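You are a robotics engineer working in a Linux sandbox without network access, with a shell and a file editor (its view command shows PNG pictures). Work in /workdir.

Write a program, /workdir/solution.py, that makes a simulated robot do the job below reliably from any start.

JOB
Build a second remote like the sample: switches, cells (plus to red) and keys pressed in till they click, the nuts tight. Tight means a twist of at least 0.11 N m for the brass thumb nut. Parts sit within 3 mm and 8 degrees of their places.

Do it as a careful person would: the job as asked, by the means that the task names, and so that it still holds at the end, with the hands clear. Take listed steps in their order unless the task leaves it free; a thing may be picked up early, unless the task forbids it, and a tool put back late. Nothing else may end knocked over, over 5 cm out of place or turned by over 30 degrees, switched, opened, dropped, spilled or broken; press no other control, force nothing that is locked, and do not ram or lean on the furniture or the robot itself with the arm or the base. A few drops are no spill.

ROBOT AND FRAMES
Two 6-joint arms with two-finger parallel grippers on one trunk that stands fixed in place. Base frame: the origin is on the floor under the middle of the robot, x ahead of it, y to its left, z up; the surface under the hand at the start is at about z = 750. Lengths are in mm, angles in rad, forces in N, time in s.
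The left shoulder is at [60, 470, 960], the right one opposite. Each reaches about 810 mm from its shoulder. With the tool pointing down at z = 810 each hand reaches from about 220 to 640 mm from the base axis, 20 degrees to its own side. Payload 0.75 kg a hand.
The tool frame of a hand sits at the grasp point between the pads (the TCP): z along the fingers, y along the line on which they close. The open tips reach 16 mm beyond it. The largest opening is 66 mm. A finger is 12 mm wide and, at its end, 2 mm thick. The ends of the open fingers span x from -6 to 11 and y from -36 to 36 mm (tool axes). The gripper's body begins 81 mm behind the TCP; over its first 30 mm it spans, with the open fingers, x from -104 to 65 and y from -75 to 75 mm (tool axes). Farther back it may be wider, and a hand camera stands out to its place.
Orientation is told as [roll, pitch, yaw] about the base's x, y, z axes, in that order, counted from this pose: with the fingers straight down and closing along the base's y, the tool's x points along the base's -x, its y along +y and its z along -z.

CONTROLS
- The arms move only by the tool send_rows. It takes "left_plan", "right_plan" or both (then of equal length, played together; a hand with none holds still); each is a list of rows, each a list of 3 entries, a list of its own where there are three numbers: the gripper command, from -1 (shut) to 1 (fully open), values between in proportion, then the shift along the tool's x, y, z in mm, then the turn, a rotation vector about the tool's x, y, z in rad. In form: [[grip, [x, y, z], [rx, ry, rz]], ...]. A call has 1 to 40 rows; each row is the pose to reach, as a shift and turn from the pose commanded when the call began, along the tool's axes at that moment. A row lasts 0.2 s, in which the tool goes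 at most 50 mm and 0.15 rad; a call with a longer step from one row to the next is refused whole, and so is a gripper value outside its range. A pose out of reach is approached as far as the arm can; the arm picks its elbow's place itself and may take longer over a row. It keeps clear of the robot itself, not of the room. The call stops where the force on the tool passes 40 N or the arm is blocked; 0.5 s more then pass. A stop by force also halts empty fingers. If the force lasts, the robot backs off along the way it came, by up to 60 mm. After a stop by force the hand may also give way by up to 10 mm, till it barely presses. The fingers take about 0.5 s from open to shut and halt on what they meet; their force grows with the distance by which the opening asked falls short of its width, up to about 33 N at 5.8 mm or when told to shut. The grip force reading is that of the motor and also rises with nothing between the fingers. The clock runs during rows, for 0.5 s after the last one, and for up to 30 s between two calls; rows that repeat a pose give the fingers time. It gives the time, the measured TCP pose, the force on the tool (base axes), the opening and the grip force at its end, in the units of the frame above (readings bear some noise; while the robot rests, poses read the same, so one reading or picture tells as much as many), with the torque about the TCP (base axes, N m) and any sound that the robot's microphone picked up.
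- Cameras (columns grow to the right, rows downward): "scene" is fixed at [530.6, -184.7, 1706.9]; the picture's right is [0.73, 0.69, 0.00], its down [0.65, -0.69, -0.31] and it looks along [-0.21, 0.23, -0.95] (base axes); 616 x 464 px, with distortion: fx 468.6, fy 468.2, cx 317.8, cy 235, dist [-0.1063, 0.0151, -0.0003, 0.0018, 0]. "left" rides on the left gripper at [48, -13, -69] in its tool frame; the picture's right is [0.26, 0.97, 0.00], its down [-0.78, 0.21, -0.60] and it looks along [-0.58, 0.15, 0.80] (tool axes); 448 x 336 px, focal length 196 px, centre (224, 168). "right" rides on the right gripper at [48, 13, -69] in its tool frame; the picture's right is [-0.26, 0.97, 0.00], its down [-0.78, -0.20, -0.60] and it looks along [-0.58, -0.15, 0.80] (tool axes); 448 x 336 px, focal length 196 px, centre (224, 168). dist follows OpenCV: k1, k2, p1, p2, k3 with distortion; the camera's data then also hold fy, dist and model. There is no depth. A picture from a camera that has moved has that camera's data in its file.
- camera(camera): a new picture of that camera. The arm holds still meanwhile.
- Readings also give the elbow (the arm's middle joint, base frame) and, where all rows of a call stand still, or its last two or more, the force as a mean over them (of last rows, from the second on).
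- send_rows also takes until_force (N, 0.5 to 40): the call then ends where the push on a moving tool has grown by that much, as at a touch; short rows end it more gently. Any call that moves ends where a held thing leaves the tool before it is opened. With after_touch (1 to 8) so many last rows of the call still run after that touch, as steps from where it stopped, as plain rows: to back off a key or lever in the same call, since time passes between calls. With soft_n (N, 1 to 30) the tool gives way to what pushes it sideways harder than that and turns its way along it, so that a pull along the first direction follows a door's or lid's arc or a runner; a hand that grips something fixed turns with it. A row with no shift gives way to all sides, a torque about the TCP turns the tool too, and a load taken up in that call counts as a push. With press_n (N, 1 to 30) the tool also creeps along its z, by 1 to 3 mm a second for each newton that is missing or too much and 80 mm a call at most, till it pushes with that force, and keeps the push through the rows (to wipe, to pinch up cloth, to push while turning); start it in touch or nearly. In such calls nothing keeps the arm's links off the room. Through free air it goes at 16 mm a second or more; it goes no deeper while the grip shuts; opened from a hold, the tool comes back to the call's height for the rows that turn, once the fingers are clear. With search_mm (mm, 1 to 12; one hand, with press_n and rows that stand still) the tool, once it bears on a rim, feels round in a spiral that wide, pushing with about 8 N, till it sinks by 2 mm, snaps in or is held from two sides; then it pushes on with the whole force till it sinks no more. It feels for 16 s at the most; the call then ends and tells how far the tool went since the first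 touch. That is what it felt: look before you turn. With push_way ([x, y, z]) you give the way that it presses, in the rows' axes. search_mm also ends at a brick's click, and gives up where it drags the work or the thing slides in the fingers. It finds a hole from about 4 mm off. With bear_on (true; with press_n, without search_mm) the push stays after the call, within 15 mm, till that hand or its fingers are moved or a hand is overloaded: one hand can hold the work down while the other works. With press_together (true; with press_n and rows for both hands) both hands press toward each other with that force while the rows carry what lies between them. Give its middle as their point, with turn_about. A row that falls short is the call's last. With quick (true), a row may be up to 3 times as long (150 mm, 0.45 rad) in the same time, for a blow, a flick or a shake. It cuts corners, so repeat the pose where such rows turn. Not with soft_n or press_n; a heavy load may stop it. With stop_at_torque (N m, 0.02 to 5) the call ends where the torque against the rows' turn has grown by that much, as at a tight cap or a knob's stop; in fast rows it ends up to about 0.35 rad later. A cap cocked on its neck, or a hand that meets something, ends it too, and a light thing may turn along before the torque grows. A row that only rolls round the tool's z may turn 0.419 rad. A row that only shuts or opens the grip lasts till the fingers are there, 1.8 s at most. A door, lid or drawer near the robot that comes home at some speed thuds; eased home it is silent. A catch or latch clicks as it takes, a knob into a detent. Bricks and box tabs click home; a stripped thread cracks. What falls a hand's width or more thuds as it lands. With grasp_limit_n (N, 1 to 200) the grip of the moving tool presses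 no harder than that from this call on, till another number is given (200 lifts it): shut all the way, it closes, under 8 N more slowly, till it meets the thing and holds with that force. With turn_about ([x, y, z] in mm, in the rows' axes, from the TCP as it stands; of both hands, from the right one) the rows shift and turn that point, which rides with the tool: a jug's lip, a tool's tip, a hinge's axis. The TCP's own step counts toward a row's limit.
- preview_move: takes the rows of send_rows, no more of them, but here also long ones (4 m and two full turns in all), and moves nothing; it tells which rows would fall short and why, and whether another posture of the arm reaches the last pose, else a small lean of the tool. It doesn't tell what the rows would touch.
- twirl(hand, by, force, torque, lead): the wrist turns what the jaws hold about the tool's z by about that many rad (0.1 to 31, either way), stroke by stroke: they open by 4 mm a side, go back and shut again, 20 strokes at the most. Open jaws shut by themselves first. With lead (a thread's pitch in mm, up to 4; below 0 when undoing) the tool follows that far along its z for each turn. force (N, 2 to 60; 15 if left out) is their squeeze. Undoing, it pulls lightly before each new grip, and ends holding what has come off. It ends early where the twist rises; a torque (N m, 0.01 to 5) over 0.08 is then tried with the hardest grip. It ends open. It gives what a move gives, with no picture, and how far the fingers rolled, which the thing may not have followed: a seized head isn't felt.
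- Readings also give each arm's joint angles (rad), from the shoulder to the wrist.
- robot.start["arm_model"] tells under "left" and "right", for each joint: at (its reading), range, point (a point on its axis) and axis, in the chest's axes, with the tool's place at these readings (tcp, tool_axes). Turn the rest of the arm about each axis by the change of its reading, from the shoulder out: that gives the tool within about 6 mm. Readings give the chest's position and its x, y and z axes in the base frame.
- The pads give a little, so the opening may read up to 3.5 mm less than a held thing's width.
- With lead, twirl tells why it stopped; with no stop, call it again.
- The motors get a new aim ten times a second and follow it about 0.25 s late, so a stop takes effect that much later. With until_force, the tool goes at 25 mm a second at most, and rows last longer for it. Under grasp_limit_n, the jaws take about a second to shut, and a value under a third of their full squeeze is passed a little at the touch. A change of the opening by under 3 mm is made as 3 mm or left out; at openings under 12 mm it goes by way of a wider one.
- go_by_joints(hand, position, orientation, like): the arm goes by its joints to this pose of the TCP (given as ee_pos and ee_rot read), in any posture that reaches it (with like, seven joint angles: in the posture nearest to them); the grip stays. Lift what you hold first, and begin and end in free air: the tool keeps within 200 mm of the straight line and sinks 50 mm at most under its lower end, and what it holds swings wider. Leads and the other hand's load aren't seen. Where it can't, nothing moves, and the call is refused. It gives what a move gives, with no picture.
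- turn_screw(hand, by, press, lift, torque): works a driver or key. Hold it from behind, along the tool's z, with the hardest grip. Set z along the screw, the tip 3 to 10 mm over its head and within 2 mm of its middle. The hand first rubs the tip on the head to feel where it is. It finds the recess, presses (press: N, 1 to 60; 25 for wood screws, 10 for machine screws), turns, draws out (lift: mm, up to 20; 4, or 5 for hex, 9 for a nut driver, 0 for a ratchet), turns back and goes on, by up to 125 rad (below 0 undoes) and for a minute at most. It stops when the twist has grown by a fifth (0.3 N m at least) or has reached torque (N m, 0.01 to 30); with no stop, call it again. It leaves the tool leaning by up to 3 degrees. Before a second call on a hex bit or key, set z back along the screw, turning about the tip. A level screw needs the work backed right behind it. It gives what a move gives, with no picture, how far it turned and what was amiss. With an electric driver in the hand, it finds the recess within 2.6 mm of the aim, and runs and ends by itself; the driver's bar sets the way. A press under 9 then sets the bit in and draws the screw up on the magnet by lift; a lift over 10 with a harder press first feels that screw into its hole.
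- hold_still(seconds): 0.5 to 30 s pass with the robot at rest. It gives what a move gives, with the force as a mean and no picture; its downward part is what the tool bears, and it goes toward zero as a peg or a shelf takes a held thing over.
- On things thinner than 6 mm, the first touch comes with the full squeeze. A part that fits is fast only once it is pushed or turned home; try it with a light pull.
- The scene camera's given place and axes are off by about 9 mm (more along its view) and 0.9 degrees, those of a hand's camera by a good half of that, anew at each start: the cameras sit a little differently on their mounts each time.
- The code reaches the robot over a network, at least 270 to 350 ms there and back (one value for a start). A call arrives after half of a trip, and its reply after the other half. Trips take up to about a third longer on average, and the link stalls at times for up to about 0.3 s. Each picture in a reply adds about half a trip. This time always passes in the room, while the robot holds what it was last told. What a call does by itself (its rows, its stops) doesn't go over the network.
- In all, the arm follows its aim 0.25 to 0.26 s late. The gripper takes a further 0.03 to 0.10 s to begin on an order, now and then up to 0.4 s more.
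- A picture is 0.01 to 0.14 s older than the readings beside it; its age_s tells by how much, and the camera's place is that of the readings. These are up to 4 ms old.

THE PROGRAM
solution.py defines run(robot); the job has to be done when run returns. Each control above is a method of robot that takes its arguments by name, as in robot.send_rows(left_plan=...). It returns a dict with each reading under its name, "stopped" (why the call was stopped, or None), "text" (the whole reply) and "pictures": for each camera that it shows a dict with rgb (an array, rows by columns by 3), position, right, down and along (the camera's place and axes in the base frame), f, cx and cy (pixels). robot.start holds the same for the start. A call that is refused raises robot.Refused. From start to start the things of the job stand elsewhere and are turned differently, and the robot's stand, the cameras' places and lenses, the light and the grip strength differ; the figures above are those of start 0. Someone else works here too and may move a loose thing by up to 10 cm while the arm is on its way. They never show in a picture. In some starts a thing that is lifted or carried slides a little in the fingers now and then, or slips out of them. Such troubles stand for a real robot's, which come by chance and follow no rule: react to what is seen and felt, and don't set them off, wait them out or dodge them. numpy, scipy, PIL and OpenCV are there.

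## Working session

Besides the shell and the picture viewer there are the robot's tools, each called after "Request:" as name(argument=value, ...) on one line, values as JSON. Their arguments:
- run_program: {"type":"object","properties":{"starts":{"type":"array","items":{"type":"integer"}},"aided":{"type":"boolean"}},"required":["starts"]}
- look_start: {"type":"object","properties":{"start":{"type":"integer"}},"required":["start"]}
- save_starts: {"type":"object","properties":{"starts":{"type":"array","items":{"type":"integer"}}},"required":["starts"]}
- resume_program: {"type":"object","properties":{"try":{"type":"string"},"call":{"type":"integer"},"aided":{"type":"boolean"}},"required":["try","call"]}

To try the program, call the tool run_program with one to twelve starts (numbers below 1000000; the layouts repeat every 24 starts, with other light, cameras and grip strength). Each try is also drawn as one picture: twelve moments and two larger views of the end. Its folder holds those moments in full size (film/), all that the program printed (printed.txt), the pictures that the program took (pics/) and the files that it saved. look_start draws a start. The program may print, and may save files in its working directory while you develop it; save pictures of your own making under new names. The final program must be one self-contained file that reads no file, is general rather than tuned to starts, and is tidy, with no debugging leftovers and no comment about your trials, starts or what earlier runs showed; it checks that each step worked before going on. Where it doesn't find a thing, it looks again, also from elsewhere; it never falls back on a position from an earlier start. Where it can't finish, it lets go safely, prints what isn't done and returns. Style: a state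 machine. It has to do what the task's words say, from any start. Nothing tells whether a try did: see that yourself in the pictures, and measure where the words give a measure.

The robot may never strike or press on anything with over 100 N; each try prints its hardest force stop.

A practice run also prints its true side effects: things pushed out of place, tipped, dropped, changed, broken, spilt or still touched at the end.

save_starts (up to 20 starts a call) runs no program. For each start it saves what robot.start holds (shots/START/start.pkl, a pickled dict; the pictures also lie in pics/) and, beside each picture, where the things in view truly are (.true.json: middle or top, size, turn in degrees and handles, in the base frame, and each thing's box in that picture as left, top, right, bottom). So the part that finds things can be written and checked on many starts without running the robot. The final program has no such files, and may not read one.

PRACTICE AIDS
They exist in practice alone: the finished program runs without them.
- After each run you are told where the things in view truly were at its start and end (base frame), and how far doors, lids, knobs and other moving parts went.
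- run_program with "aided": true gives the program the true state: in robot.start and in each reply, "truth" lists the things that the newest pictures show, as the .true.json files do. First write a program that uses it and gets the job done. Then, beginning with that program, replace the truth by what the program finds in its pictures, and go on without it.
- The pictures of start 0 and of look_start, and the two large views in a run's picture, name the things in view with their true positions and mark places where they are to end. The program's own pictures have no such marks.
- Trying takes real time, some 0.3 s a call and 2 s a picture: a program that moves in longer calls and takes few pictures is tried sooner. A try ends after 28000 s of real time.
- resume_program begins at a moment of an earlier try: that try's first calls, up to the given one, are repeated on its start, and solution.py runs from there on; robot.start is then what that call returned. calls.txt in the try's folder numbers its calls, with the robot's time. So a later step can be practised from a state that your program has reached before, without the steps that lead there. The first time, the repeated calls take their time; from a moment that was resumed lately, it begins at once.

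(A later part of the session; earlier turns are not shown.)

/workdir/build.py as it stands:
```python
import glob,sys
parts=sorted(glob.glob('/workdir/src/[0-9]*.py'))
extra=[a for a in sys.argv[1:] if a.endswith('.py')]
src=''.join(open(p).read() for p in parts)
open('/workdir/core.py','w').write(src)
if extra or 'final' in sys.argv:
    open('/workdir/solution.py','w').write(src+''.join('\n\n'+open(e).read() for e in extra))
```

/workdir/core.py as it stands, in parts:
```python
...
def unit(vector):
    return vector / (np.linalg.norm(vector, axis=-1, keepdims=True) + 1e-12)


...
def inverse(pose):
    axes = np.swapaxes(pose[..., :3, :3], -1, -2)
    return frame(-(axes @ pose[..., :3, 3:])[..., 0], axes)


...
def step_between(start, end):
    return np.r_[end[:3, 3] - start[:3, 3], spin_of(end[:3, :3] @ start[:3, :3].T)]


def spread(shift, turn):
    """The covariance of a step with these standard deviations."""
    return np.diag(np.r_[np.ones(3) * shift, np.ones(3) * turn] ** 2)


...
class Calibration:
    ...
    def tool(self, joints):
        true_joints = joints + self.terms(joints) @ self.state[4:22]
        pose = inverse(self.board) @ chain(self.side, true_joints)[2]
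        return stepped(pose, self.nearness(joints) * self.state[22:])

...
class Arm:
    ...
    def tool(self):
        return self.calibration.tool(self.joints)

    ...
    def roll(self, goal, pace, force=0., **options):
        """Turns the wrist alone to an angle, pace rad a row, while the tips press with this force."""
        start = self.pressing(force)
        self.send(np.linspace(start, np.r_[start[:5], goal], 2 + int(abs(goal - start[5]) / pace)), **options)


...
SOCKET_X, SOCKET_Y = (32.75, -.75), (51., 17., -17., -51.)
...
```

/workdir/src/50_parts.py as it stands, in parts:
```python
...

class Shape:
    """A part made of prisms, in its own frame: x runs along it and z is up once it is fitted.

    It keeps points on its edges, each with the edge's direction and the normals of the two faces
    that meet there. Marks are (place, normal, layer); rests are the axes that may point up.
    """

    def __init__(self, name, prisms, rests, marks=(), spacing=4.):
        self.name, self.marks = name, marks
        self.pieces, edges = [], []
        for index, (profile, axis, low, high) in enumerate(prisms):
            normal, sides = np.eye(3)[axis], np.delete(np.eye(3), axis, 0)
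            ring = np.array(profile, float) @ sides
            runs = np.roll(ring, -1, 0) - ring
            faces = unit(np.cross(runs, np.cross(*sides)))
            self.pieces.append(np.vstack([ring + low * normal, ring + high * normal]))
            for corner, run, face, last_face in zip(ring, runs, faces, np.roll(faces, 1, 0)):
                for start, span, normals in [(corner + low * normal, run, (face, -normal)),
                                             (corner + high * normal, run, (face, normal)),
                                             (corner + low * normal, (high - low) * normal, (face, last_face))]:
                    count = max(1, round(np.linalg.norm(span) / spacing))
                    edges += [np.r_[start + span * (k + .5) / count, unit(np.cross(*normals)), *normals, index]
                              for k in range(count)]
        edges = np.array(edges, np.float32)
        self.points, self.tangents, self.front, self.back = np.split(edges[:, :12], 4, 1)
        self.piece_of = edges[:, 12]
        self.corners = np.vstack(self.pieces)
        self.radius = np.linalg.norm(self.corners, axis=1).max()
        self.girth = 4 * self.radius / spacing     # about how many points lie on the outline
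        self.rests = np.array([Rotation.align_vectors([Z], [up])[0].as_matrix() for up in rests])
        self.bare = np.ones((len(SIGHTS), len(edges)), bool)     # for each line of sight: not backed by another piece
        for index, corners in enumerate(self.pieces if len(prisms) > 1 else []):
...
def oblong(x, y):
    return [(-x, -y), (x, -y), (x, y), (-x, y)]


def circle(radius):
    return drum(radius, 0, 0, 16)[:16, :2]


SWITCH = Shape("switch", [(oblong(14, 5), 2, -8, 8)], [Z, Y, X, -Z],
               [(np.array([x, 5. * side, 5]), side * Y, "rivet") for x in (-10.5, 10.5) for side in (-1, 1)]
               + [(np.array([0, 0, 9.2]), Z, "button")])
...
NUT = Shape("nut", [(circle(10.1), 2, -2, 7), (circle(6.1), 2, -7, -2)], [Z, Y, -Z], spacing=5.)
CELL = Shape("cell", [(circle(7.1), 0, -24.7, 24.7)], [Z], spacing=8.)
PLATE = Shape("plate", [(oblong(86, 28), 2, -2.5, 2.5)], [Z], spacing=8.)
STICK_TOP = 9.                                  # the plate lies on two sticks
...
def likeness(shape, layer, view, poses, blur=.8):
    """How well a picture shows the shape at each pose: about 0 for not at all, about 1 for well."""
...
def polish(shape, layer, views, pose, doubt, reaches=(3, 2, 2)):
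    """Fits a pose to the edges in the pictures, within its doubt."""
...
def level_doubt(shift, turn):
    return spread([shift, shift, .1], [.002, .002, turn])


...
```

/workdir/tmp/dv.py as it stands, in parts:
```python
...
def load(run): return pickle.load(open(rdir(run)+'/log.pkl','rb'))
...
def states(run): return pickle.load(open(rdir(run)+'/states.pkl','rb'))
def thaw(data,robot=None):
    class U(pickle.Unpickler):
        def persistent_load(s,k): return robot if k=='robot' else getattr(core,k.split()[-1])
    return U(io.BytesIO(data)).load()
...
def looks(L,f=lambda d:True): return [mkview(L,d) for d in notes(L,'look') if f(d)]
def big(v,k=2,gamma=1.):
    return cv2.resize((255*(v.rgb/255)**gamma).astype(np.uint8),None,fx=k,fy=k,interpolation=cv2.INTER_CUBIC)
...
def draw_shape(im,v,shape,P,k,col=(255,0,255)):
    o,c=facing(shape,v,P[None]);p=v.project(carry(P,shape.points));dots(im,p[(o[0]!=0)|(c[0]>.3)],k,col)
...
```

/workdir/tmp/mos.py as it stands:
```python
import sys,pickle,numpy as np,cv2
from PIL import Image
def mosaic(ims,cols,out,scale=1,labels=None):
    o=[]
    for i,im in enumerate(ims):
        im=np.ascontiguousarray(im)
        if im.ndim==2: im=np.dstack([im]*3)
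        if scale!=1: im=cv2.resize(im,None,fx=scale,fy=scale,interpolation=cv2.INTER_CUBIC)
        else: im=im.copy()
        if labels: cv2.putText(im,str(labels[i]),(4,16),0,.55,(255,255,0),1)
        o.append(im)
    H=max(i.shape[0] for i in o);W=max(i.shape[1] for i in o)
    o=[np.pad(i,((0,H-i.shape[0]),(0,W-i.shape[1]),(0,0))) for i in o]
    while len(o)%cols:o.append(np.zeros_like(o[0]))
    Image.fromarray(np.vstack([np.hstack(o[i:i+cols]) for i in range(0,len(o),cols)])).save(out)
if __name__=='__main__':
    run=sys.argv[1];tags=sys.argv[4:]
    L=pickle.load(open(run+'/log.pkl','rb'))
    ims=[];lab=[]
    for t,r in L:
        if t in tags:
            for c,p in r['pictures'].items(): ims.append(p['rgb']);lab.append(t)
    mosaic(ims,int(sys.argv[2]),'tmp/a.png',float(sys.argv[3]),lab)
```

```bash
cd /workdir && cat src/80_job.py; cat exp/drive.py; cat exp/cfg.py; cat tmp/dv.py; cat tmp/sh.py
```

```text
# ---------------------------------------------------------------------------- the job

class Fit:
    """How parts of one shape go into the case; the heights count from their seats."""

    def __init__(self, entry, release=0., clicks=True, play=1.):
        self.entry = entry                      # where the part first meets the case
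        self.release = release                  # where the fingers have to let go of it
        self.clicks, self.play = clicks, play


FITS = {SWITCH: Fit(5.9), CELL: Fit(12., 3.), PLATE: Fit(16., clicks=False, play=2.), KEY: Fit(5.),
        NUT: Fit(11., 11., clicks=False)}
KINDS = ([(SWITCH, "black")] * 8 + [(CELL, "orange")] * 2 + [(PLATE, "pale green")]
         + [(KEY, colour) for colour in KEY_COLOURS] + [(NUT, "brass")] * 2)


class Job:
    """A state machine: each state is a method that returns the next state."""

    def __init__(self, robot):
        self.robot, self.bench = robot, Bench()
        self.chance = np.random.default_rng(0)
        self.hands, self.hand = [], None
        self.todo = None                        # the seats yet to be filled, in order: (shape, colour, seat)
        self.spots = BENCH_SPOTS                # what the next survey has to show
        self.part = self.plan = self.held = self.seat = None
        self.views = []
        self.setbacks = self.surveys = 0

    # ------------------------------------------------------------------------ shared steps

    def use(self, hand):
        """Makes this the hand at work, with the other one out of its way."""
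        if self.hand not in (None, hand):
            self.hand.park(self.bench.relief())
        self.hand = hand
        return hand

    def look(self):
        return self.hand.look(self.bench.case)

    def open_seats(self):
        return [seat for shape, colour, seat in self.todo if (shape, colour) == (self.part.shape, self.part.colour)]

    def make_plan(self):
        seats = self.bench.case.pose @ np.array(self.open_seats())
        self.plan = plan_move(self.part.shape, self.part.pose, shifted(seats, FITS[self.part.shape].release * Z),
                              self.hands, self.bench.relief(self.part))

    def lose_part(self, place):
        """Forgets where the part was, and has the next survey look round this place."""
        self.bench.parts.remove(self.part)
        self.part = None
        self.spots = BENCH_SPOTS[np.linalg.norm(BENCH_SPOTS[:, :2] - place[:2], axis=1) < 125]

    def hold(self, held):
        self.held = held
        self.hand.load = carry(held, np.vstack([self.part.shape.corners, self.part.shape.points]))

    def regard(self, view):
        """Finds how the part lies in the fingers now."""
        part, tool = self.part, self.hand.tool
        if self.hand.opening < self.plan.width - 4:
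            raise Setback(f"the {part.shape.name} has slipped out")
        self.hold(fit_held(part.shape, part.layer, view, tool, self.held))
        part.pose = tool @ self.held

    def let_go(self, play):
        """Opens the fingers and takes them straight up."""
        hand = self.hand
        hand.relax()
        hand.set_grip(min(self.plan.width + play, WIDEST), 2)
        hand.load = np.zeros((0, 3))
        self.held = None
        hand.move(shifted(hand.tool, 24 * Z), 5)

    def over_seat(self, height):
        """The tool pose that holds the part this high over its seat."""
        return shifted(self.bench.case.pose @ self.seat @ inverse(self.held), height * Z)

    def height(self):
        """How high the part in the fingers is over its seat."""
        return (self.hand.tool @ self.held)[2, 3] - self.seat[2, 3]

    def press_till_click(self, forces):
        hand = self.hand
        for force in forces:
            if "snap" not in hand.heard and hand.force[2] < 31:
                hand.press(force)
        self.bench.case.unsettle(2)
        return "snap" in hand.heard

    # ------------------------------------------------------------------------ the states

    def set_up(self):
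        board = locate_board(self.robot.start["pictures"]["scene"])
        self.hands = [Hand(self.robot, name, board) for name in ("left", "right")]
        self.hand = self.hands[1]
        for hand in self.hands:
            self.use(hand).calibrate(self.bench.relief())
        return self.survey

    def survey(self):
        """Takes pictures of the spots in question and finds the things in them."""
        spots, self.spots, views = self.spots, BENCH_SPOTS, []
        self.surveys += 1
        relief = self.bench.relief()
        plans = survey_plan(self.hands, spots, 3, 185, self.chance)
        for hand in sorted(self.hands, key=lambda hand: hand is not self.hand):
            tools = list(plans[hand])
            while tools:
                self.use(hand).travel(tools.pop(hand.effort(np.array(tools)).argmin()), relief, WIDEST)
                views.append(hand.look())
        self.bench.take_stock(views, [(shape, colour) for shape, colour, _ in self.todo] if self.todo else KINDS)
        if self.todo is None:
            kinds = KINDS[:11] + [(KEY, colour) for colour in self.bench.order] + KINDS[15:]
            seats = SWITCH_SEATS + CELL_SEATS + [PLATE_SEAT] + KEY_SEATS + NUT_SEATS
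            self.todo = [(*kind, seat) for kind, seat in zip(kinds, seats)]
        return self.choose

    def choose(self):
        """Picks the next part: switches, cells, the plate, keys, nuts."""
        self.part, self.views = None, []
        if not self.todo:
            return self.finish
        kinds = [(shape, colour) for shape, colour, _ in self.todo if shape is self.todo[0][0]]
        loose = [part for part in self.bench.parts if part.seat is None and (part.shape, part.colour) in kinds]
        if not loose:
            raise Setback(f"no loose {kinds[0][0].name} is in sight")
        self.part = min(loose, key=lambda part: (part.setbacks, np.linalg.norm(part.place - self.bench.case.pose[:3, 3])))
        self.make_plan()
        self.use(self.plan.hand)
        return self.inspect

    def inspect(self):
        """Looks at the part from near by, to find just how it lies."""
        part, hand, self.views = self.part, self.hand, []
        relief = self.bench.relief()
        for _ in range(4):
            tool = hand.vantage(part.place, relief, self.views, max(125, 2 * part.shape.radius))
            hand.travel(tool, relief, WIDEST)
            self.views.append(self.look())
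            if len(self.views) > 1:
                found, score = self.bench.match(part.shape, part.colour, self.views, part.place, 6.)
                if score > .55:
                    part.pose = plus_first(self.views, found.pose, part.pose) if part.shape is CELL else found.pose
                    self.make_plan()
                    return self.take
        print(f"The {part.colour} {part.shape.name} is not where it was; looking round.")
        self.lose_part(part.place)
        return self.survey

    def take(self):
        part, plan = self.part, self.plan
        hand = self.use(plan.hand)
        tool = part.pose @ plan.grip
        up = unit(Z - tool[2, 1] * tool[:3, 1])
        hand.travel(shifted(tool, 20 * up), self.bench.relief(), min(plan.width + plan.play, WIDEST))
        view = self.look()
        part.pose = polish(part.shape, part.layer, self.views + [view, view], part.pose, spread(.7, .02))
        if colour_share([view], carry(part.pose, part.shape.corners * .4), part.colour) < .4:
            raise Setback(f"the {part.shape.name} is no longer under the fingers")
        tool = part.pose @ plan.grip
        hand.move(shifted(tool, 7 * up), 7)
        hand.settle(shifted(tool, 7 * up), (.8, .8, 2), 2)
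        hand.move(tool, 3)
        hand.settle(tool, (1., 1., 1.), 2)
        if np.abs(hand.miss(tool)).max() > 2.5:
            raise Setback(f"the fingers do not get down round the {part.shape.name}")
        hand.set_grip(0, 3)
        if not plan.width - 4 < hand.opening < plan.width + 2:
            hand.set_grip(min(plan.width + plan.play, WIDEST), 2)
            raise Setback(f"the fingers missed the {part.shape.name}")
        self.hold(squeezed(inverse(hand.tool) @ part.pose, inverse(plan.grip)))
        hand.move(shifted(hand.tool, 22 * up), 6)
        if plan.seat is None:
            return self.put_down
        self.seat = shifted(inverse(self.bench.case.pose) @ plan.goal, -FITS[part.shape].release * Z)
        self.seat = self.open_seats()[plan.seat] @ nearest_like(part.shape, inverse(self.open_seats()[plan.seat]) @ self.seat)
        return self.align

    def put_down(self):
        """Puts the part on a free spot of the board, to take it anew."""
        part, plan, hand = self.part, self.plan, self.hand
        hand.travel(shifted(plan.goal @ inverse(self.held), 15 * Z), self.bench.relief(part))
        view = self.look()
        self.regard(view)
        goal = dropped(part.shape, plan.goal) @ inverse(self.held)
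        hand.move(shifted(goal, 4 * Z), 6)
        hand.lower(shifted(goal, -.3 * Z))
        part.pose = laid_flat(part.shape, hand.tool @ self.held)
        self.let_go(plan.play)
        return self.inspect

    def set_aside(self):
        opening = min(self.plan.width + self.plan.play, WIDEST)
        self.plan.goal = plan_rest(self.part.shape, self.held, self.hand, opening, self.bench.relief(self.part))
        return self.put_down

    def align(self):
        """Brings the part just over its seat, by what the camera shows of both."""
        hand, fit = self.hand, FITS[self.part.shape]
        relief = self.bench.relief(self.part)
        hand.travel(self.over_seat(fit.entry + 11), relief)
        for _ in range(2):
            view = self.look()
            self.regard(view)
            if view.case_marks < 40:
                raise Setback("the case is not where it was")
            seated = self.over_seat(fit.release)
            if not hand.reaches(seated) or relief.room(seated, self.plan.width + 2, 0) < -2 or seated[2, 2] > -.9:
                raise Setback(f"the {self.part.shape.name} has slid too far in the fingers")
            hand.move(self.over_seat(fit.entry + 2.5), 3)
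        hand.settle(self.over_seat(fit.entry + 2.5), (.45, .45, 1.5), 4)
        return self.screw_on if self.part.shape is NUT else self.insert

    def insert(self):
        """Lowers the part, feeling round for the way in if it stands on the rim."""
        hand, fit = self.hand, FITS[self.part.shape]
        hand.heard = ""
        hand.lower(self.over_seat(fit.entry - 3))
        self.bench.case.unsettle(2)
        for radius in (.9, 1.8, None):
            if self.height() < fit.entry - 1.4:
                break
            if radius is None:
                raise Setback(f"the {self.part.shape.name} does not go in")
            hand.wiggle(radius * fit.play, radius / self.part.shape.radius / 2, 2.5)
        hand.lower(shifted(hand.tool, (fit.release - self.height()) * Z))
        return self.press

    def press(self):
        """Presses the part home in the fingers, if they have room for that."""
        fit = FITS[self.part.shape]
        clicked = fit.clicks and not fit.release and self.press_till_click((8, 13, 18, 22))
        self.part.pose = self.hand.tool @ self.held
        self.let_go(TIGHT_PLAY)
        return self.check if clicked or not fit.clicks else self.poke

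    def poke(self):
        """Presses the part home with the finger tips."""
        hand, part = self.hand, self.part
        self.look()
        seat = self.bench.case.pose @ self.seat
        top = carry(seat, part.shape.corners[np.abs(part.shape.corners[:, 0]) < (9 if part.shape is KEY else 99)])[:, 2].max()
        axes = tool_axes(np.arctan2(seat[1, 0], seat[0, 0]) + np.array([.5, -.5]) * np.pi, np.zeros(2))
        tools = frame(np.r_[seat[:2, 3], top] - axes @ TIP, axes)
        tool = tools[(hand.effort(tools) + hand.strain(tools)).argmin()]
        hand.travel(shifted(tool, 14 * Z), self.bench.relief(), 13)
        self.look()
        hand.move(shifted(tool, 5 * Z), 4)
        hand.settle(shifted(tool, 5 * Z), (.7, .7, 2), 2)
        hand.lower(tool)
        self.press_till_click((8, 14, 20, 25, 29))
        hand.relax()
        hand.move(shifted(hand.tool, 24 * Z), 5)
        return self.check

    def check(self):
        """Makes sure that the part sits in its seat."""
        hand, part, views = self.hand, self.part, []
        relief = self.bench.relief()
        for _ in range(2):
            hand.travel(hand.vantage(part.place, relief, views, max(125, 2 * part.shape.radius)), relief, WIDEST)
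            views.append(self.look())
        seat = self.bench.case.pose @ self.seat
        part.pose = polish(part.shape, part.layer, views, seat, spread(2, .05), (4, 3, 2))
        off = step_between(seat, part.pose)
        print("check", part.shape.name, hand.heard, off.round(2), round(part.likeness(views), 2), self.bench.case.pose[:2, 3].round(1))
        part.seat = self.seat
        self.todo.pop(next(k for k, (shape, _, seat) in enumerate(self.todo)
                           if shape is part.shape and np.linalg.norm(seat[:3, 3] - self.seat[:3, 3]) < 1))
        return self.choose

    def screw_on(self):
        return None

    def recover(self):
        """Takes the hand up and goes on from what is left."""
        hand = self.hand
        self.setbacks += 1
        if self.part:
            self.part.setbacks += 1
        hand.relax()
        hand.move(shifted(hand.tool, 20 * Z), 5)
        if self.held is not None and hand.opening > self.plan.width - 4:
            return self.set_aside
        if self.held is not None:
            hand.load, self.held = np.zeros((0, 3)), None
            self.lose_part(hand.tool[:3, 3])
        return self.choose if self.part else self.survey

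    def finish(self):
        self.hand.park(self.bench.relief())
import pickle, traceback, time, io, copy
np.set_printoptions(precision=2, suppress=True, linewidth=200)
class Spy:
    """Logs every call."""
    def __init__(s, robot):
        s._r = robot; s.start = robot.start; s.Refused = robot.Refused; s.log = [('start', {}, robot.start)]; s.n = 0
    def __getattr__(s, name):
        f = getattr(s._r, name)
        def g(**kw):
            r = f(**kw); s.n += 1; q = dict(r)
            if q.get('pictures'): q['pictures'] = {k: dict(p, rgb=cv2.imencode('.png', p['rgb'], [cv2.IMWRITE_PNG_COMPRESSION, 1])[1]) for k, p in q['pictures'].items()}
            s.log.append((name, kw, q)); return r
        return g
    def note(s, tag, data): s.log.append(('note', tag, data))
CONST = {'SWITCH': SWITCH, 'KEY': KEY, 'NUT': NUT, 'CELL': CELL, 'PLATE': PLATE}
def freeze(job):
    class P(pickle.Pickler):
        def persistent_id(s, o):
            if isinstance(o, Spy): return 'robot'
            if isinstance(o, Shape): return o.name.upper()
            if isinstance(o, type) and o.__name__ in globals() and o.__module__ == Job.__module__: return 'class ' + o.__name__
    views, job.views = job.views, []
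    f = io.BytesIO(); P(f).dump(job); job.views = views; return f.getvalue()
def thaw(data, robot, names=None):
    names = names or globals()
    class U(pickle.Unpickler):
        def persistent_load(s, k): return robot if k == 'robot' else names[k.split()[-1]]
    return U(io.BytesIO(data)).load()
def watch(robot):
    place = Hand.place
    def logged(h, shot, case=None, *a):
        before = h.calibration.tool(shot[1]); cb = case and case.pose
        v = place(h, shot, case, *a); job = robot.job; p = job.part
        idx = max(i for i, e in enumerate(robot.log) if e[0] == 'camera' and h.name in e[2]['pictures'] and np.allclose(e[2]['pictures'][h.name]['position'], shot[0]['position']))
        robot.note('look', dict(tag=robot.state, hand=h.name, idx=idx, opening=shot[2], pose=v.pose, mount=h.mount, case=case and case.pose, cb=cb, marks=(v.board_marks, v.case_marks), step=step_between(before, h.calibration.tool(shot[1])), part=p and (p.shape.name, p.layer, p.pose), held=job.held, n=robot.n))
        return v
    Hand.place = logged
def run(robot):
    spy = Spy(robot); watch(spy)
    try:
        if RESUME:
            name, call = RESUME
            if callable(name): name = name(robot)
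            st = [c for c in pickle.load(open(f'/workdir/runs/{name}/states.pkl', 'rb')) if c[0] <= call][-1]
            assert st[0] == call, st[:2]
            job = thaw(st[2], spy); state = getattr(job, st[1]); spy.n = call
        else:
            job = Job(spy); state = job.set_up
        spy.job = job; states = []
        state = globals().get('patch', lambda j, s: s)(job, state)
        while state:
            spy.state = state.__name__
            states.append((spy.n, state.__name__, freeze(job))); spy.note('state', (spy.n, state.__name__))
            if STOP(job, state.__name__, len(states)): break
            try: state = state()
            except Setback as trouble:
                print(f'[{spy.n}] {spy.state}: {trouble}'[:200]); spy.note('setback', str(trouble)); state = job.recover
    except Exception: print(traceback.format_exc()[-1200:])
    finally:
        pickle.dump(spy.log, open('log.pkl', 'wb')); pickle.dump(states, open('states.pkl', 'wb'))
RESUME = None
def STOP(job, state, n): return job.setbacks > 5
RESUME = ('016_start68', 176)
def STOP(job, state, n): return job.setbacks > 1
def screw_on(self):
    hand = self.hand; tops = [4.5]; case = self.bench.case
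    def axis(): return carry(hand.tool, [TIP * Z])[0]
    def roll(goal, pace, force, **o):
        back = np.clip(home[:2] - axis()[:2], -3, 3)
        start = hand.pressing(force) + np.linalg.solve(hand.tip_slopes(), np.r_[back, 0, 0, 0, 0])
        try: hand.send(np.linspace(start, np.r_[start[:5], goal], 2 + int(abs(goal - start[5]) / pace)), **o); return False
        except Setback as e: print('\n', e, hand.reply['text'][:0]); return True
    hand.heard = ''
    hand.lower(self.over_seat(8)); hand.lower(self.over_seat(3)); home = axis()
    def step(d, force, fresh=True):
        if fresh: roll(hand.joints[5] - d * hand.side, .04, force)
        else: c = joints_at(hand.side, hand.command); hand.send(c + np.outer([.5, 1], [0, 0, 0, 0, 0, -d * hand.side]))
        T = [hand.reply['left_ft_torque'][2]]
        for _ in range(3): hand.take_in(self.robot.hold_still(seconds=.5)); T.append(hand.reply['left_ft_torque'][2])
        case.unsettle(5); self.look(); yaw = np.arctan2(case.pose[1, 0], case.pose[0, 0])
        print(f'j5 {hand.joints[5]:.3f} e {1000*(hand.joints[5]-joints_at(hand.side, hand.command)[5]):.0f} F {hand.force[2]:.0f} T {np.mean(T):.3f} z {axis()[2]:.1f} yaw {yaw:.3f} {hand.heard}'); return yaw
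    for k in range(11):
        if tops[-1] < -.2:
            roll(hand.joints[5] - 2.2 * hand.side, .145, 6); y0 = step(.1, 6)
            for i in range(25):
                if abs(step(.1, 6, False) - y0) > .04: break
            for force in (0, 6, 12, 18, 24):
                print('force', force); hand.press(force); step(.04, force, False)
            print('back'); step(-.04, 0, False); step(-.04, 0, False)
            hand.relax(); hand.set_grip(28, 2); hand.move(shifted(hand.tool, 6 * Z), 6); print('free'); step(.1, 0, False); step(.1, 0, False); step(-.1, 0, False)
            return
        roll(-2.8 * hand.side, .145, 6, stop_at_torque=.1)
        case.pose = shifted(case.pose, (axis() - (case.pose @ self.seat)[:3, 3]) * [1, 1, 0]); case.unsettle(2)
        hand.relax(); hand.set_grip(28, 2); hand.load = np.zeros((0, 3))
        hand.move(shifted(hand.tool, 6 * Z), 6)
        hand.roll(2.8 * hand.side, .4)
        v = self.look(); c = case.pose
        P = polish(NUT, 'yellow', [v], shifted(c @ self.seat, tops[-1] * Z), spread([.4, .4, 2], .003), (4, 3, 2)); tops.append(P[2, 3] - self.seat[2, 3])
        yaw = np.arctan2(-hand.tool[1, 0], -hand.tool[0, 0])
        goal = frame((c @ self.seat)[:3, 3] + (tops[-1] + 18) * Z, tool_axes(yaw, 0.))
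        hand.move(goal, 3); hand.settle(goal, (1, 1, 1), 2); hand.set_grip(0, 3); print(round(tops[-1], 1), self.robot.n, end='; ')
Job.screw_on = screw_on
import sys,pickle,glob,time,io;sys.path.insert(0,'/workdir');sys.path.insert(0,'/workdir/tmp')
from core import *
import core
from mos import mosaic
np.set_printoptions(precision=2,suppress=True,linewidth=200)
SHAPES={s.name:s for s in(SWITCH,KEY,NUT,CELL,PLATE)}
def rdir(run): return sorted(glob.glob(f'/workdir/runs/{run}*'))[0] if not glob.glob(f'/workdir/runs/{run}') else f'/workdir/runs/{run}'
def load(run): return pickle.load(open(rdir(run)+'/log.pkl','rb'))
def notes(L,tag): return [d for k,t,d in L if k=='note' and t==tag]
class Dummy:
    def __init__(s,L): s.start=L[0][2]
def states(run): return pickle.load(open(rdir(run)+'/states.pkl','rb'))
def thaw(data,robot=None):
    class U(pickle.Unpickler):
        def persistent_load(s,k): return robot if k=='robot' else getattr(core,k.split()[-1])
    return U(io.BytesIO(data)).load()
def pic(L,idx,hand):
    p=L[idx][2]['pictures'][hand]; return dict(p,rgb=cv2.imdecode(p['rgb'],1))
def mkview(L,d):
    v=View(pic(L,d['idx'],d['hand']),d['mount'])
    for piece,side in itertools.product(FINGER,(-1,1)): v.cover(on_finger(piece,side,d['opening']))
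    v.pose=d['pose'];balance(v);v.d=d;v.tool=v.pose@inverse(d['mount']);v.board_marks,v.case_marks=d['marks'];return v
def looks(L,f=lambda d:True): return [mkview(L,d) for d in notes(L,'look') if f(d)]
def big(v,k=2,gamma=1.):
    return cv2.resize((255*(v.rgb/255)**gamma).astype(np.uint8),None,fx=k,fy=k,interpolation=cv2.INTER_CUBIC)
def dots(im,uv,k,col=(255,0,0),r=1):
    for p in uv:
        if abs(p).max()<3000: cv2.circle(im,(int((p[0]*k-.5)*8),int((p[1]*k-.5)*8)),int(r*8),col,-1,cv2.LINE_AA,3)
def draw_shape(im,v,shape,P,k,col=(255,0,255)):
    o,c=facing(shape,v,P[None]);p=v.project(carry(P,shape.points));dots(im,p[(o[0]!=0)|(c[0]>.3)],k,col)
def draw_case(im,v,case,k):
    P=[box((x-14,x+14),(y-5,y+5),[SOCKET_RIM]) for x in SOCKET_X for y in SOCKET_Y]+[np.array([[PLATE_X,y,STUD_TOP] for y in POST_Y])]
    for p in P:
        p=carry(case,p)
        if ((p-v.position)@v.pose[:3,2]).min()>10: dots(im,v.project(p),k,(255,0,0))
def crop(im,c,k,w,h):
    x,y=np.int32(np.array(c)*k);im=np.pad(im,((h,h),(w,w),(0,0)));x=int(np.clip(x,0,im.shape[1]-2*w));y=int(np.clip(y,0,im.shape[0]-2*h));return im[y+h-h//2:y+h+h//2,x+w-w//2:x+w+w//2]
def origin(L):
    T=L[0][2].get('truth')
    return np.array([t['centre'] for t in T if 'plate' in t['name']][0])+[-60,220,-11] if T else None
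# sh.py RUN k cols a b [crop] [nodraw] : looks between calls a and b
from dv import *
L=load(sys.argv[1]);k=float(sys.argv[2]);cols=int(sys.argv[3]);a,b=int(sys.argv[4]),int(sys.argv[5]);ims=[];lab=[]
opt=sys.argv[6:];tags=[o for o in opt if o not in('nodraw',) and not o.isdigit()];cr=[int(o) for o in opt if o.isdigit()]
for v in looks(L,lambda d:a<=d['n']<=b and (not tags or d['tag'] in tags)):
    im=big(v,k,.75);d=v.d
    P=d['part'] and (v.tool@d['held'] if d['held'] is not None else d['part'][2])
    if 'nodraw' not in opt:
        if d['case'] is not None: draw_case(im,v,d['case'],k)
        if d['part']: draw_shape(im,v,SHAPES[d['part'][0]],P,k)
    if cr and d['part']: im=crop(im,v.project(P[:3,3]),k,cr[0],cr[-1])
    ims.append(im);lab.append(f"{d['n']} {d['tag']} {d['hand'][0]} {d['marks'][0]} {d['marks'][1]}")
mosaic(ims,cols,'tmp/a.png',labels=lab)
```

View /workdir/start0/pics/000_scene.png

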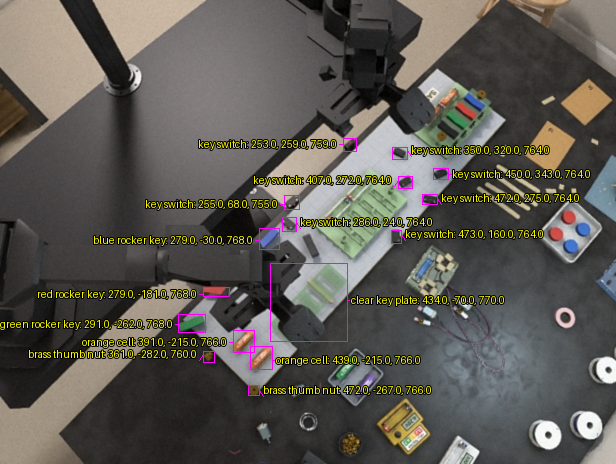

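```bash
cd /workdir && ls runs | tail -30 && cat tmp/st.py tmp/cl.py tmp/ins.py && cd tmp && for r in 016_start24 016_start49 016_start68; do python3 st.py $r | tr '\n' ';' | cut -c1-1500; echo; done
```

```text
006_start26
006_start27
006_start28
006_start30
006_start37
006_start38
007_start24
007_start27
007_start44
008_start24
009_start24
010_start24
011_start24
012_start24
013_start24
014_start24
015_start48
015_start49
015_start51
015_start68
016_start24
016_start27
016_start48
016_start49
016_start51
016_start68
017_start68
018_start68
019_start68
020_start68
# st.py RUN : state list
from dv import *
L=load(sys.argv[1]);a=int(sys.argv[2]) if sys.argv[2:] else 0;b=int(sys.argv[3]) if sys.argv[3:] else 1e9;o=[];n=0
for k,t,d in L:
    if k=='note' and t=='state':
        n=d[0]
        if a<=n<=b:o.append(('\n' if d[1]=='choose' else '')+f'{d[0]}:{d[1]}')
    if k=='note' and t=='setback' and a<=n<=b:o.append(f'<{d[:60]}>')
print(' '.join(o))
# cl.py RUN a b : calls, with the acting hand's tip in board frame
from dv import *
L=load(sys.argv[1]);S=states(sys.argv[1]);n=S[0][0];a,b=int(sys.argv[2]),int(sys.argv[3]);st=''
for k,kw,r in L[1:]:
    if k=='note':
        if kw=='state' and a<=n<=b: print('--',r[1])
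        continue
    n+=1
    if a<=n<=b:
        if k=='camera': print(n,'camera',r.get('heard',''));continue
        h='left' if 'left_plan' in kw or kw.get('hand')=='left' else 'right';pl=kw.get(h+'_plan')
        job=thaw([s for s in S if s[0]>=n][0][2] if S[-1][0]>=n else S[-1][2]);H=[x for x in job.hands if x.name==h][0];H.take_in(r)
        print(n,h[0],k[:4],r['t'],len(pl) if pl else {x:y for x,y in kw.items() if x!='hand'},'tip',carry(H.tool,[TIP])[0].round(1),'F',np.round(H.force,1),'T',r[h+'_ft_torque'],r[h+'_grip_width'],r['stopped'] or '',[l for l in r['text'].split('\n') if not l.startswith(('t:', 'left_', 'right_', 'chest','left joints','right joints'))] or '')
# ins.py RUNGLOB : height/force through insert..press
from dv import *
for run in sorted(glob.glob('runs/'+sys.argv[1]+'*')):
    run=run[5:];L=load(run);S=states(run);calls=[e for e in L[1:] if e[0]!='note'];n0=S[0][0]
    for i,(n,st,data) in enumerate(S):
        if st=='insert' and (len(sys.argv)<3 or thaw(data).part.shape.name in sys.argv[2:]):
            j=thaw(data);end=([x[0] for x in S[i+1:] if x[1] in('check','recover','poke','choose','screw_on')]+[n+8])[0];o=[];seat=j.bench.case.pose@j.seat
            for k,kw,r in calls[n-n0:end-n0-2]:
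                if k=='camera': o.append('cam');continue
                j.hand.take_in(r);s=step_between(seat,j.hand.tool@j.held);o.append(f"{s[2]:.1f}/{j.hand.force[2]:.0f}({s[0]:.1f},{s[1]:.1f}){r.get('heard','')}")
            print(run[4:],n,j.part.shape.name,' '.join(o))
0:set_up 23:survey ;84:choose 85:inspect <there is no way to grip and fit the cell> 89:recover ;91:choose 91:inspect 95:take 102:put_down 109:inspect 113:take 123:align 130:insert 132:press 135:poke 148:check ;152:choose <there is no way to grip and fit the cell> 152:recover ;154:choose <there is no way to grip and fit the cell> 154:recover ;156:choose <there is no way to grip and fit the cell> 156:recover ;158:choose <there is no way to grip and fit the cell> 158:recover ;160:choose <there is no way to grip and fit the cell> 160:recover ;162:choose;

0:set_up 22:survey ;86:choose <there is no way to grip and fit the cell> 86:recover ;88:choose 90:inspect 94:take 103:align 109:insert 111:press 114:poke 121:check ;125:choose <there is no way to grip and fit the cell> 125:recover ;127:choose <there is no way to grip and fit the cell> 127:recover ;129:choose <there is no way to grip and fit the cell> 129:recover ;131:choose <there is no way to grip and fit the cell> 131:recover ;133:choose <there is no way to grip and fit the cell> 133:recover ;135:choose;

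0:set_up 19:survey ;83:choose 83:inspect 87:take 96:align 103:insert 105:press 108:check ;112:choose 113:inspect 117:take 124:put_down 131:inspect 135:take 144:align <the case is not where it was> 148:recover 150:set_aside 150:put_down 157:inspect 161:take 167:align 176:screw_on;
```

```bash
cd /workdir && for r in 016_start27 016_start48 016_start51; do python3 tmp/st.py $r | tr '\n' ';' | cut -c1-900; echo; done; python3 tmp/ins.py 015; python3 tmp/ins.py 016; python3 tmp/sh.py 016_start68 2 2 87 106
```

```text
0:set_up 17:survey ;82:choose 82:inspect 86:take 94:align 103:insert <the plate does not go in> 106:recover 108:set_aside <there is no room to put the plate down> 108:recover 110:set_aside <there is no room to put the plate down> 110:recover 112:set_aside <there is no room to put the plate down> 112:recover 114:set_aside <there is no room to put the plate down> 114:recover 116:set_aside <there is no room to put the plate down> 116:recover 118:set_aside;

0:set_up 23:survey ;84:choose 84:inspect 88:take 97:align 105:insert <the plate does not go in> 108:recover 110:set_aside <there is no room to put the plate down> 110:recover 112:set_aside <there is no room to put the plate down> 112:recover 114:set_aside <there is no room to put the plate down> 114:recover 116:set_aside <there is no room to put the plate down> 116:recover 118:set_aside <there is no room to put the plate down> 118:recover 120:set_aside;

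0:set_up 19:survey ;83:choose 85:inspect <there is no way to grip and fit the cell> 89:recover ;91:choose <there is no way to grip and fit the cell> 91:recover ;93:choose <there is no way to grip and fit the cell> 93:recover ;95:choose <there is no way to grip and fit the cell> 95:recover ;97:choose <there is no way to grip and fit the cell> 97:recover ;99:choose <there is no way to grip and fit the cell> 99:recover ;101:choose;

start48 119 switch 2.4/2(-0.4,0.3) 0.9/5(-0.2,0.4) -0.0/10(-0.5,1.1)snap 0.2/1(-0.6,1.0)
start48 165 switch 1.4/3(-1.2,0.9) 1.3/6(-1.0,0.9) 0.5/8(-1.1,1.2)snap 0.6/0(-1.2,1.1)
start48 213 switch 4.5/6(1.5,-0.1) 4.1/9(3.7,-2.0) 3.3/7(2.8,-2.0) 0.9/13(1.7,-0.8) 0.5/17(1.8,-0.6) -0.5/17(1.4,-0.3)snap -0.3/4(1.3,-0.6)
start49 117 switch 3.0/3(-0.4,-0.1) 0.2/3(-0.3,0.0) -0.1/13(-0.3,0.1) -1.1/12(-0.6,0.4)snap -1.3/4(-0.7,0.2)
start49 183 switch 3.3/2(-0.1,-0.2) 0.9/4(-0.0,-0.3) 0.7/15(0.2,-0.3) -0.5/15(-0.0,0.2)snap -0.6/-1(-0.2,-0.0)
start49 226 switch 5.6/8(0.7,-0.3) 3.4/1(-0.7,1.0) 1.2/4(-0.4,0.7) 0.3/8(-0.9,1.7)snap 0.2/2(-1.0,1.6)
start51 121 switch 2.1/2(-0.1,0.5) 1.8/4(-0.1,0.4) 0.5/11(-0.6,0.8)snap 0.5/0(-0.7,0.6)
start51 173 switch 2.8/3(-0.1,-0.0) -0.2/2(0.1,0.0) -1.3/9(-0.8,0.3)snap -1.5/0(-0.9,0.3)
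start51 219 switch 1.8/2(-0.6,-0.2) 0.9/4(-0.3,-0.0) -0.1/5(-0.8,-0.0)snap -0.2/-1(-0.5,0.1)
start68 128 switch 2.5/2(-0.2,-0.3) 0.5/6(-0.0,-0.2) 0.4/7(-0.0,-0.3) -0.8/18(-0.6,0.1)snap -0.5/-1(-0.9,-0.1)
start68 215 switch 2.8/2(-0.4,0.6) 0.9/3(-0.2,0.4) 0.7/5(-0.6,0.6) -0.4/10(-1.5,1.4)snap -0.3/-1(-1.6,1.3)
start68 289 switch 2.7/2(-0.8,0.2) 1.3/4(-0.7,0.3) 1.1/7(-1.0,0.5) 0.0/12(-1.9,1.4)snap 0.0/0(-1.9,1.4)
start24 130 cell 10.2/6(-0.3,-0.2) 5.3/7(-0.3,-0.7) 5.4/1(-0.4,-0.8)
start27 103 plate 15.9/10(0.3,0.2)
start48 105 plate 15.7/6(0.3,0.1)
start49 109 cell 8.8/1(0.3,1.1) 2.5/9(0.7,1.0) 3.6/0(0.8,1.0)
start68 103 plate 13.9/8(0.6,-0.1) -0.5/2(0.3,0.2) -0.6/-0(0.1,0.3)
```

View /workdir/tmp/a.png

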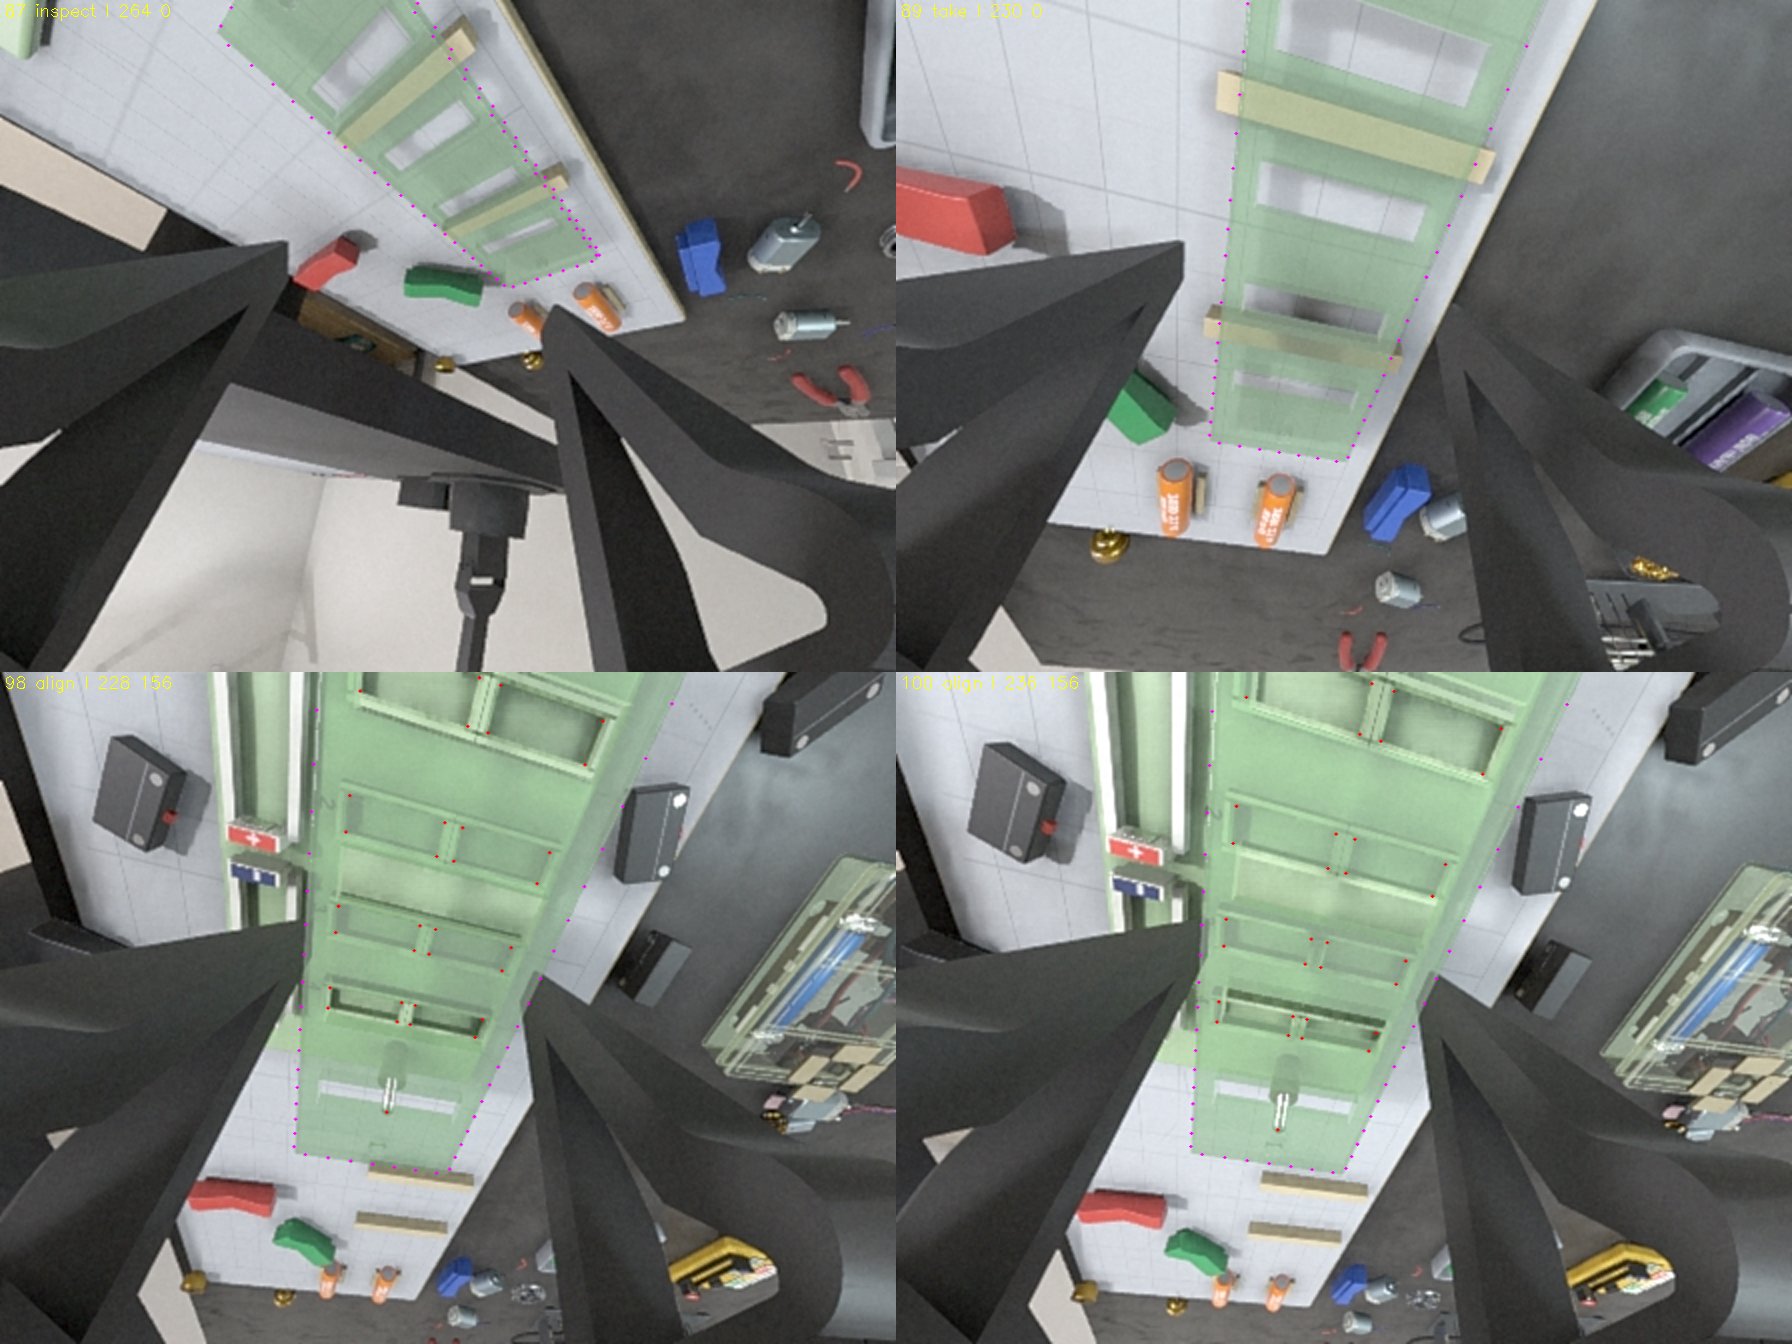

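```bash
cd /workdir && python3 - <<'E'
import re
s=open('src/50_parts.py').read()
old=s[s.index('class Shape:'):s.index('        edges = np.array(edges, np.float32)')]
new='''class Shape:
    """A part made of prisms, in its own frame: x runs along it and z is up once it is fitted.

    It keeps points on its edges, each with the edge's direction and the normals of the two faces
    that meet there. Windows are prisms cut out of the first one, marks are (place, normal, layer)
    and rests are the axes that may point up. The ends of a tube have another colour.
    """

    def __init__(self, name, prisms, rests, windows=(), marks=(), spacing=4., tube=False):
        self.name, self.marks = name, marks
        self.pieces, edges = [], []
        for index, (profile, axis, low, high) in enumerate([*prisms, *windows]):
            normal, sides = np.eye(3)[axis], np.delete(np.eye(3), axis, 0)
            ring, solid = np.array(profile, float) @ sides, index < len(prisms)
            runs = np.roll(ring, -1, 0) - ring
            faces = unit(np.cross(runs, np.cross(*sides))) * (1 if solid else -1)
            self.pieces += [np.vstack([ring + low * normal, ring + high * normal])] * solid
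            for corner, run, face, last_face in zip(ring, runs, faces, np.roll(faces, 1, 0)):
                lines = [(low, run, -normal, not tube), (high, run, normal, not tube)]
                for level, span, other, shows in lines + [(low, (high - low) * normal, last_face, True)] * solid:
                    count = max(1, round(np.linalg.norm(span) / spacing))
                    edges += [np.r_[corner + level * normal + span * (k + .5) / count, unit(np.cross(face, other)),
                                    face, other * shows, index * solid] for k in range(count)]
'''
s=s.replace(old,new)
s=s.replace('''[Z, Y, X, -Z],
               [(np.array([x, 5. * side, 5]), side * Y, "rivet") for x in (-10.5, 10.5) for side in (-1, 1)]''','''[Z, Y, X, -Z],
               marks=[(np.array([x, 5. * side, 5]), side * Y, "rivet") for x in (-10.5, 10.5) for side in (-1, 1)]''')
s=s.replace('''CELL = Shape("cell", [(circle(7.1), 0, -24.7, 24.7)], [Z], spacing=8.)
PLATE = Shape("plate", [(oblong(86, 28), 2, -2.5, 2.5)], [Z], spacing=8.)''','''CELL = Shape("cell", [(circle(7.1), 0, -24.1, 24.1)], [Z], spacing=8., tube=True)
PLATE = Shape("plate", [(oblong(86, 28), 2, -2.5, 2.5)], [Z], spacing=8.,
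              windows=[(np.add(oblong(6, 22), [x, 0]), 2, -2.5, 2.5) for x in SOCKET_Y])''')
open('src/50_parts.py','w').write(s)
E
python3 build.py; cat > tmp/p2.py <<'E'
from dv import *
ims=[];lab=[]
for run in ('016_start27','016_start48','016_start68'):
    L=load(run);V=looks(L,lambda d:d['tag'] in('inspect','take','align') and d['part'][0]=='plate')
    pre=[v for v in V if v.d['tag']!='align'];P=pre[-1].d['part'][2]
    Q=polish(PLATE,'pale green',pre,P,spread(1,.02));print(run,'all',(np.r_[[1]*3,[1000]*3]*step_between(np.eye(4),inverse(P)@Q)).round(2),Q[2].round(3))
    for v in pre:
        R=polish(PLATE,'pale green',[v],Q,level_doubt(1,.02));print('  ',v.d['tag'],(np.r_[[1]*3,[1000]*3]*step_between(np.eye(4),inverse(Q)@R)).round(2),likeness(PLATE,'pale green',v,R[None]).round(2))
    im=big(pre[-1],2);draw_shape(im,pre[-1],PLATE,Q,2);ims.append(im[:500,250:750])
    al=[v for v in V if v.d['tag']=='align'];H0=al[0].d['held']@inverse(P)@Q if 0 else al[0].d['held']
    S=[s for s in states(run) if s[1]=='insert'][0];j=thaw(S[2]);print('  used',(np.r_[[1]*3,[1000]*3]*step_between(H0,j.held)).round(2))
    for v in al:
        R=polish(PLATE,'pale green',[v],v.tool@H0,spread(1,.02));print('  ',v.d['tag'],(np.r_[[1]*3,[1000]*3]*step_between(H0,inverse(v.tool)@R)).round(2),likeness(PLATE,'pale green',v,R[None]).round(2))
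    im=big(v,2);draw_shape(im,v,PLATE,R,2);ims.append(im[:500,250:750])
mosaic(ims[::2]+ims[1::2],3,'tmp/a.png')
E
python3 tmp/p2.py
```

```text
016_start27 all [ 0.32  0.13 -0.64  0.55  1.54  0.66] [-0.    0.    1.   10.84]
   inspect [-0.02  0.21 -0.01 -0.06 -0.02 -0.23] [0.88]
   inspect [-0.07 -0.35 -0.01  0.06  0.06  0.4 ] [1.03]
   take [ 0.04  0.03 -0.01 -0.04  0.17  0.63] [0.94]
  used [-0.02 -0.04  0.26 -0.5   3.84 -5.04]
   align [ 0.48 -0.2   0.04 -0.2   4.56 -6.42] [0.44]
   align [ 0.39 -0.19  0.01 -0.55  6.1  -6.94] [0.45]
016_start48 all [ 0.28  0.03 -0.32 -0.77 -1.9   0.07] [ 0.   -0.    1.   11.16]
   inspect [-0.15 -0.11 -0.01  0.1   0.11  1.63] [1.02]
   inspect [-0.03  0.08 -0.01 -0.02 -0.1  -1.62] [0.89]
   take [ 0.11 -0.   -0.   -0.09  0.29  0.11] [0.98]
  used [ 0.19  0.16  0.09 -1.21  5.09 -1.16]
   align [ 0.65  0.16  0.33 -1.84  9.34 -2.76] [0.44]
   align [0.66 0.39 0.72 0.12 1.3  2.1 ] [0.49]
016_start68 all [ 0.09 -0.   -0.44  3.52 -1.29  3.11] [ 0.    0.    1.   11.03]
   inspect [-0.06  0.05 -0.01 -0.02 -0.1  -0.07] [1.07]
   inspect [-0.1  -0.33 -0.    0.1  -0.11 -3.34] [0.94]
   take [ 0.08  0.09 -0.01 -0.06  0.05  0.07] [0.9]
  used [-0.35  0.07  0.2   1.74  2.49 -2.13]
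   align [-0.5   0.14  0.32  1.64 -2.34  0.58] [0.51]
   align [-0.24  0.1   0.14  3.    1.02 -1.86] [0.49]
```

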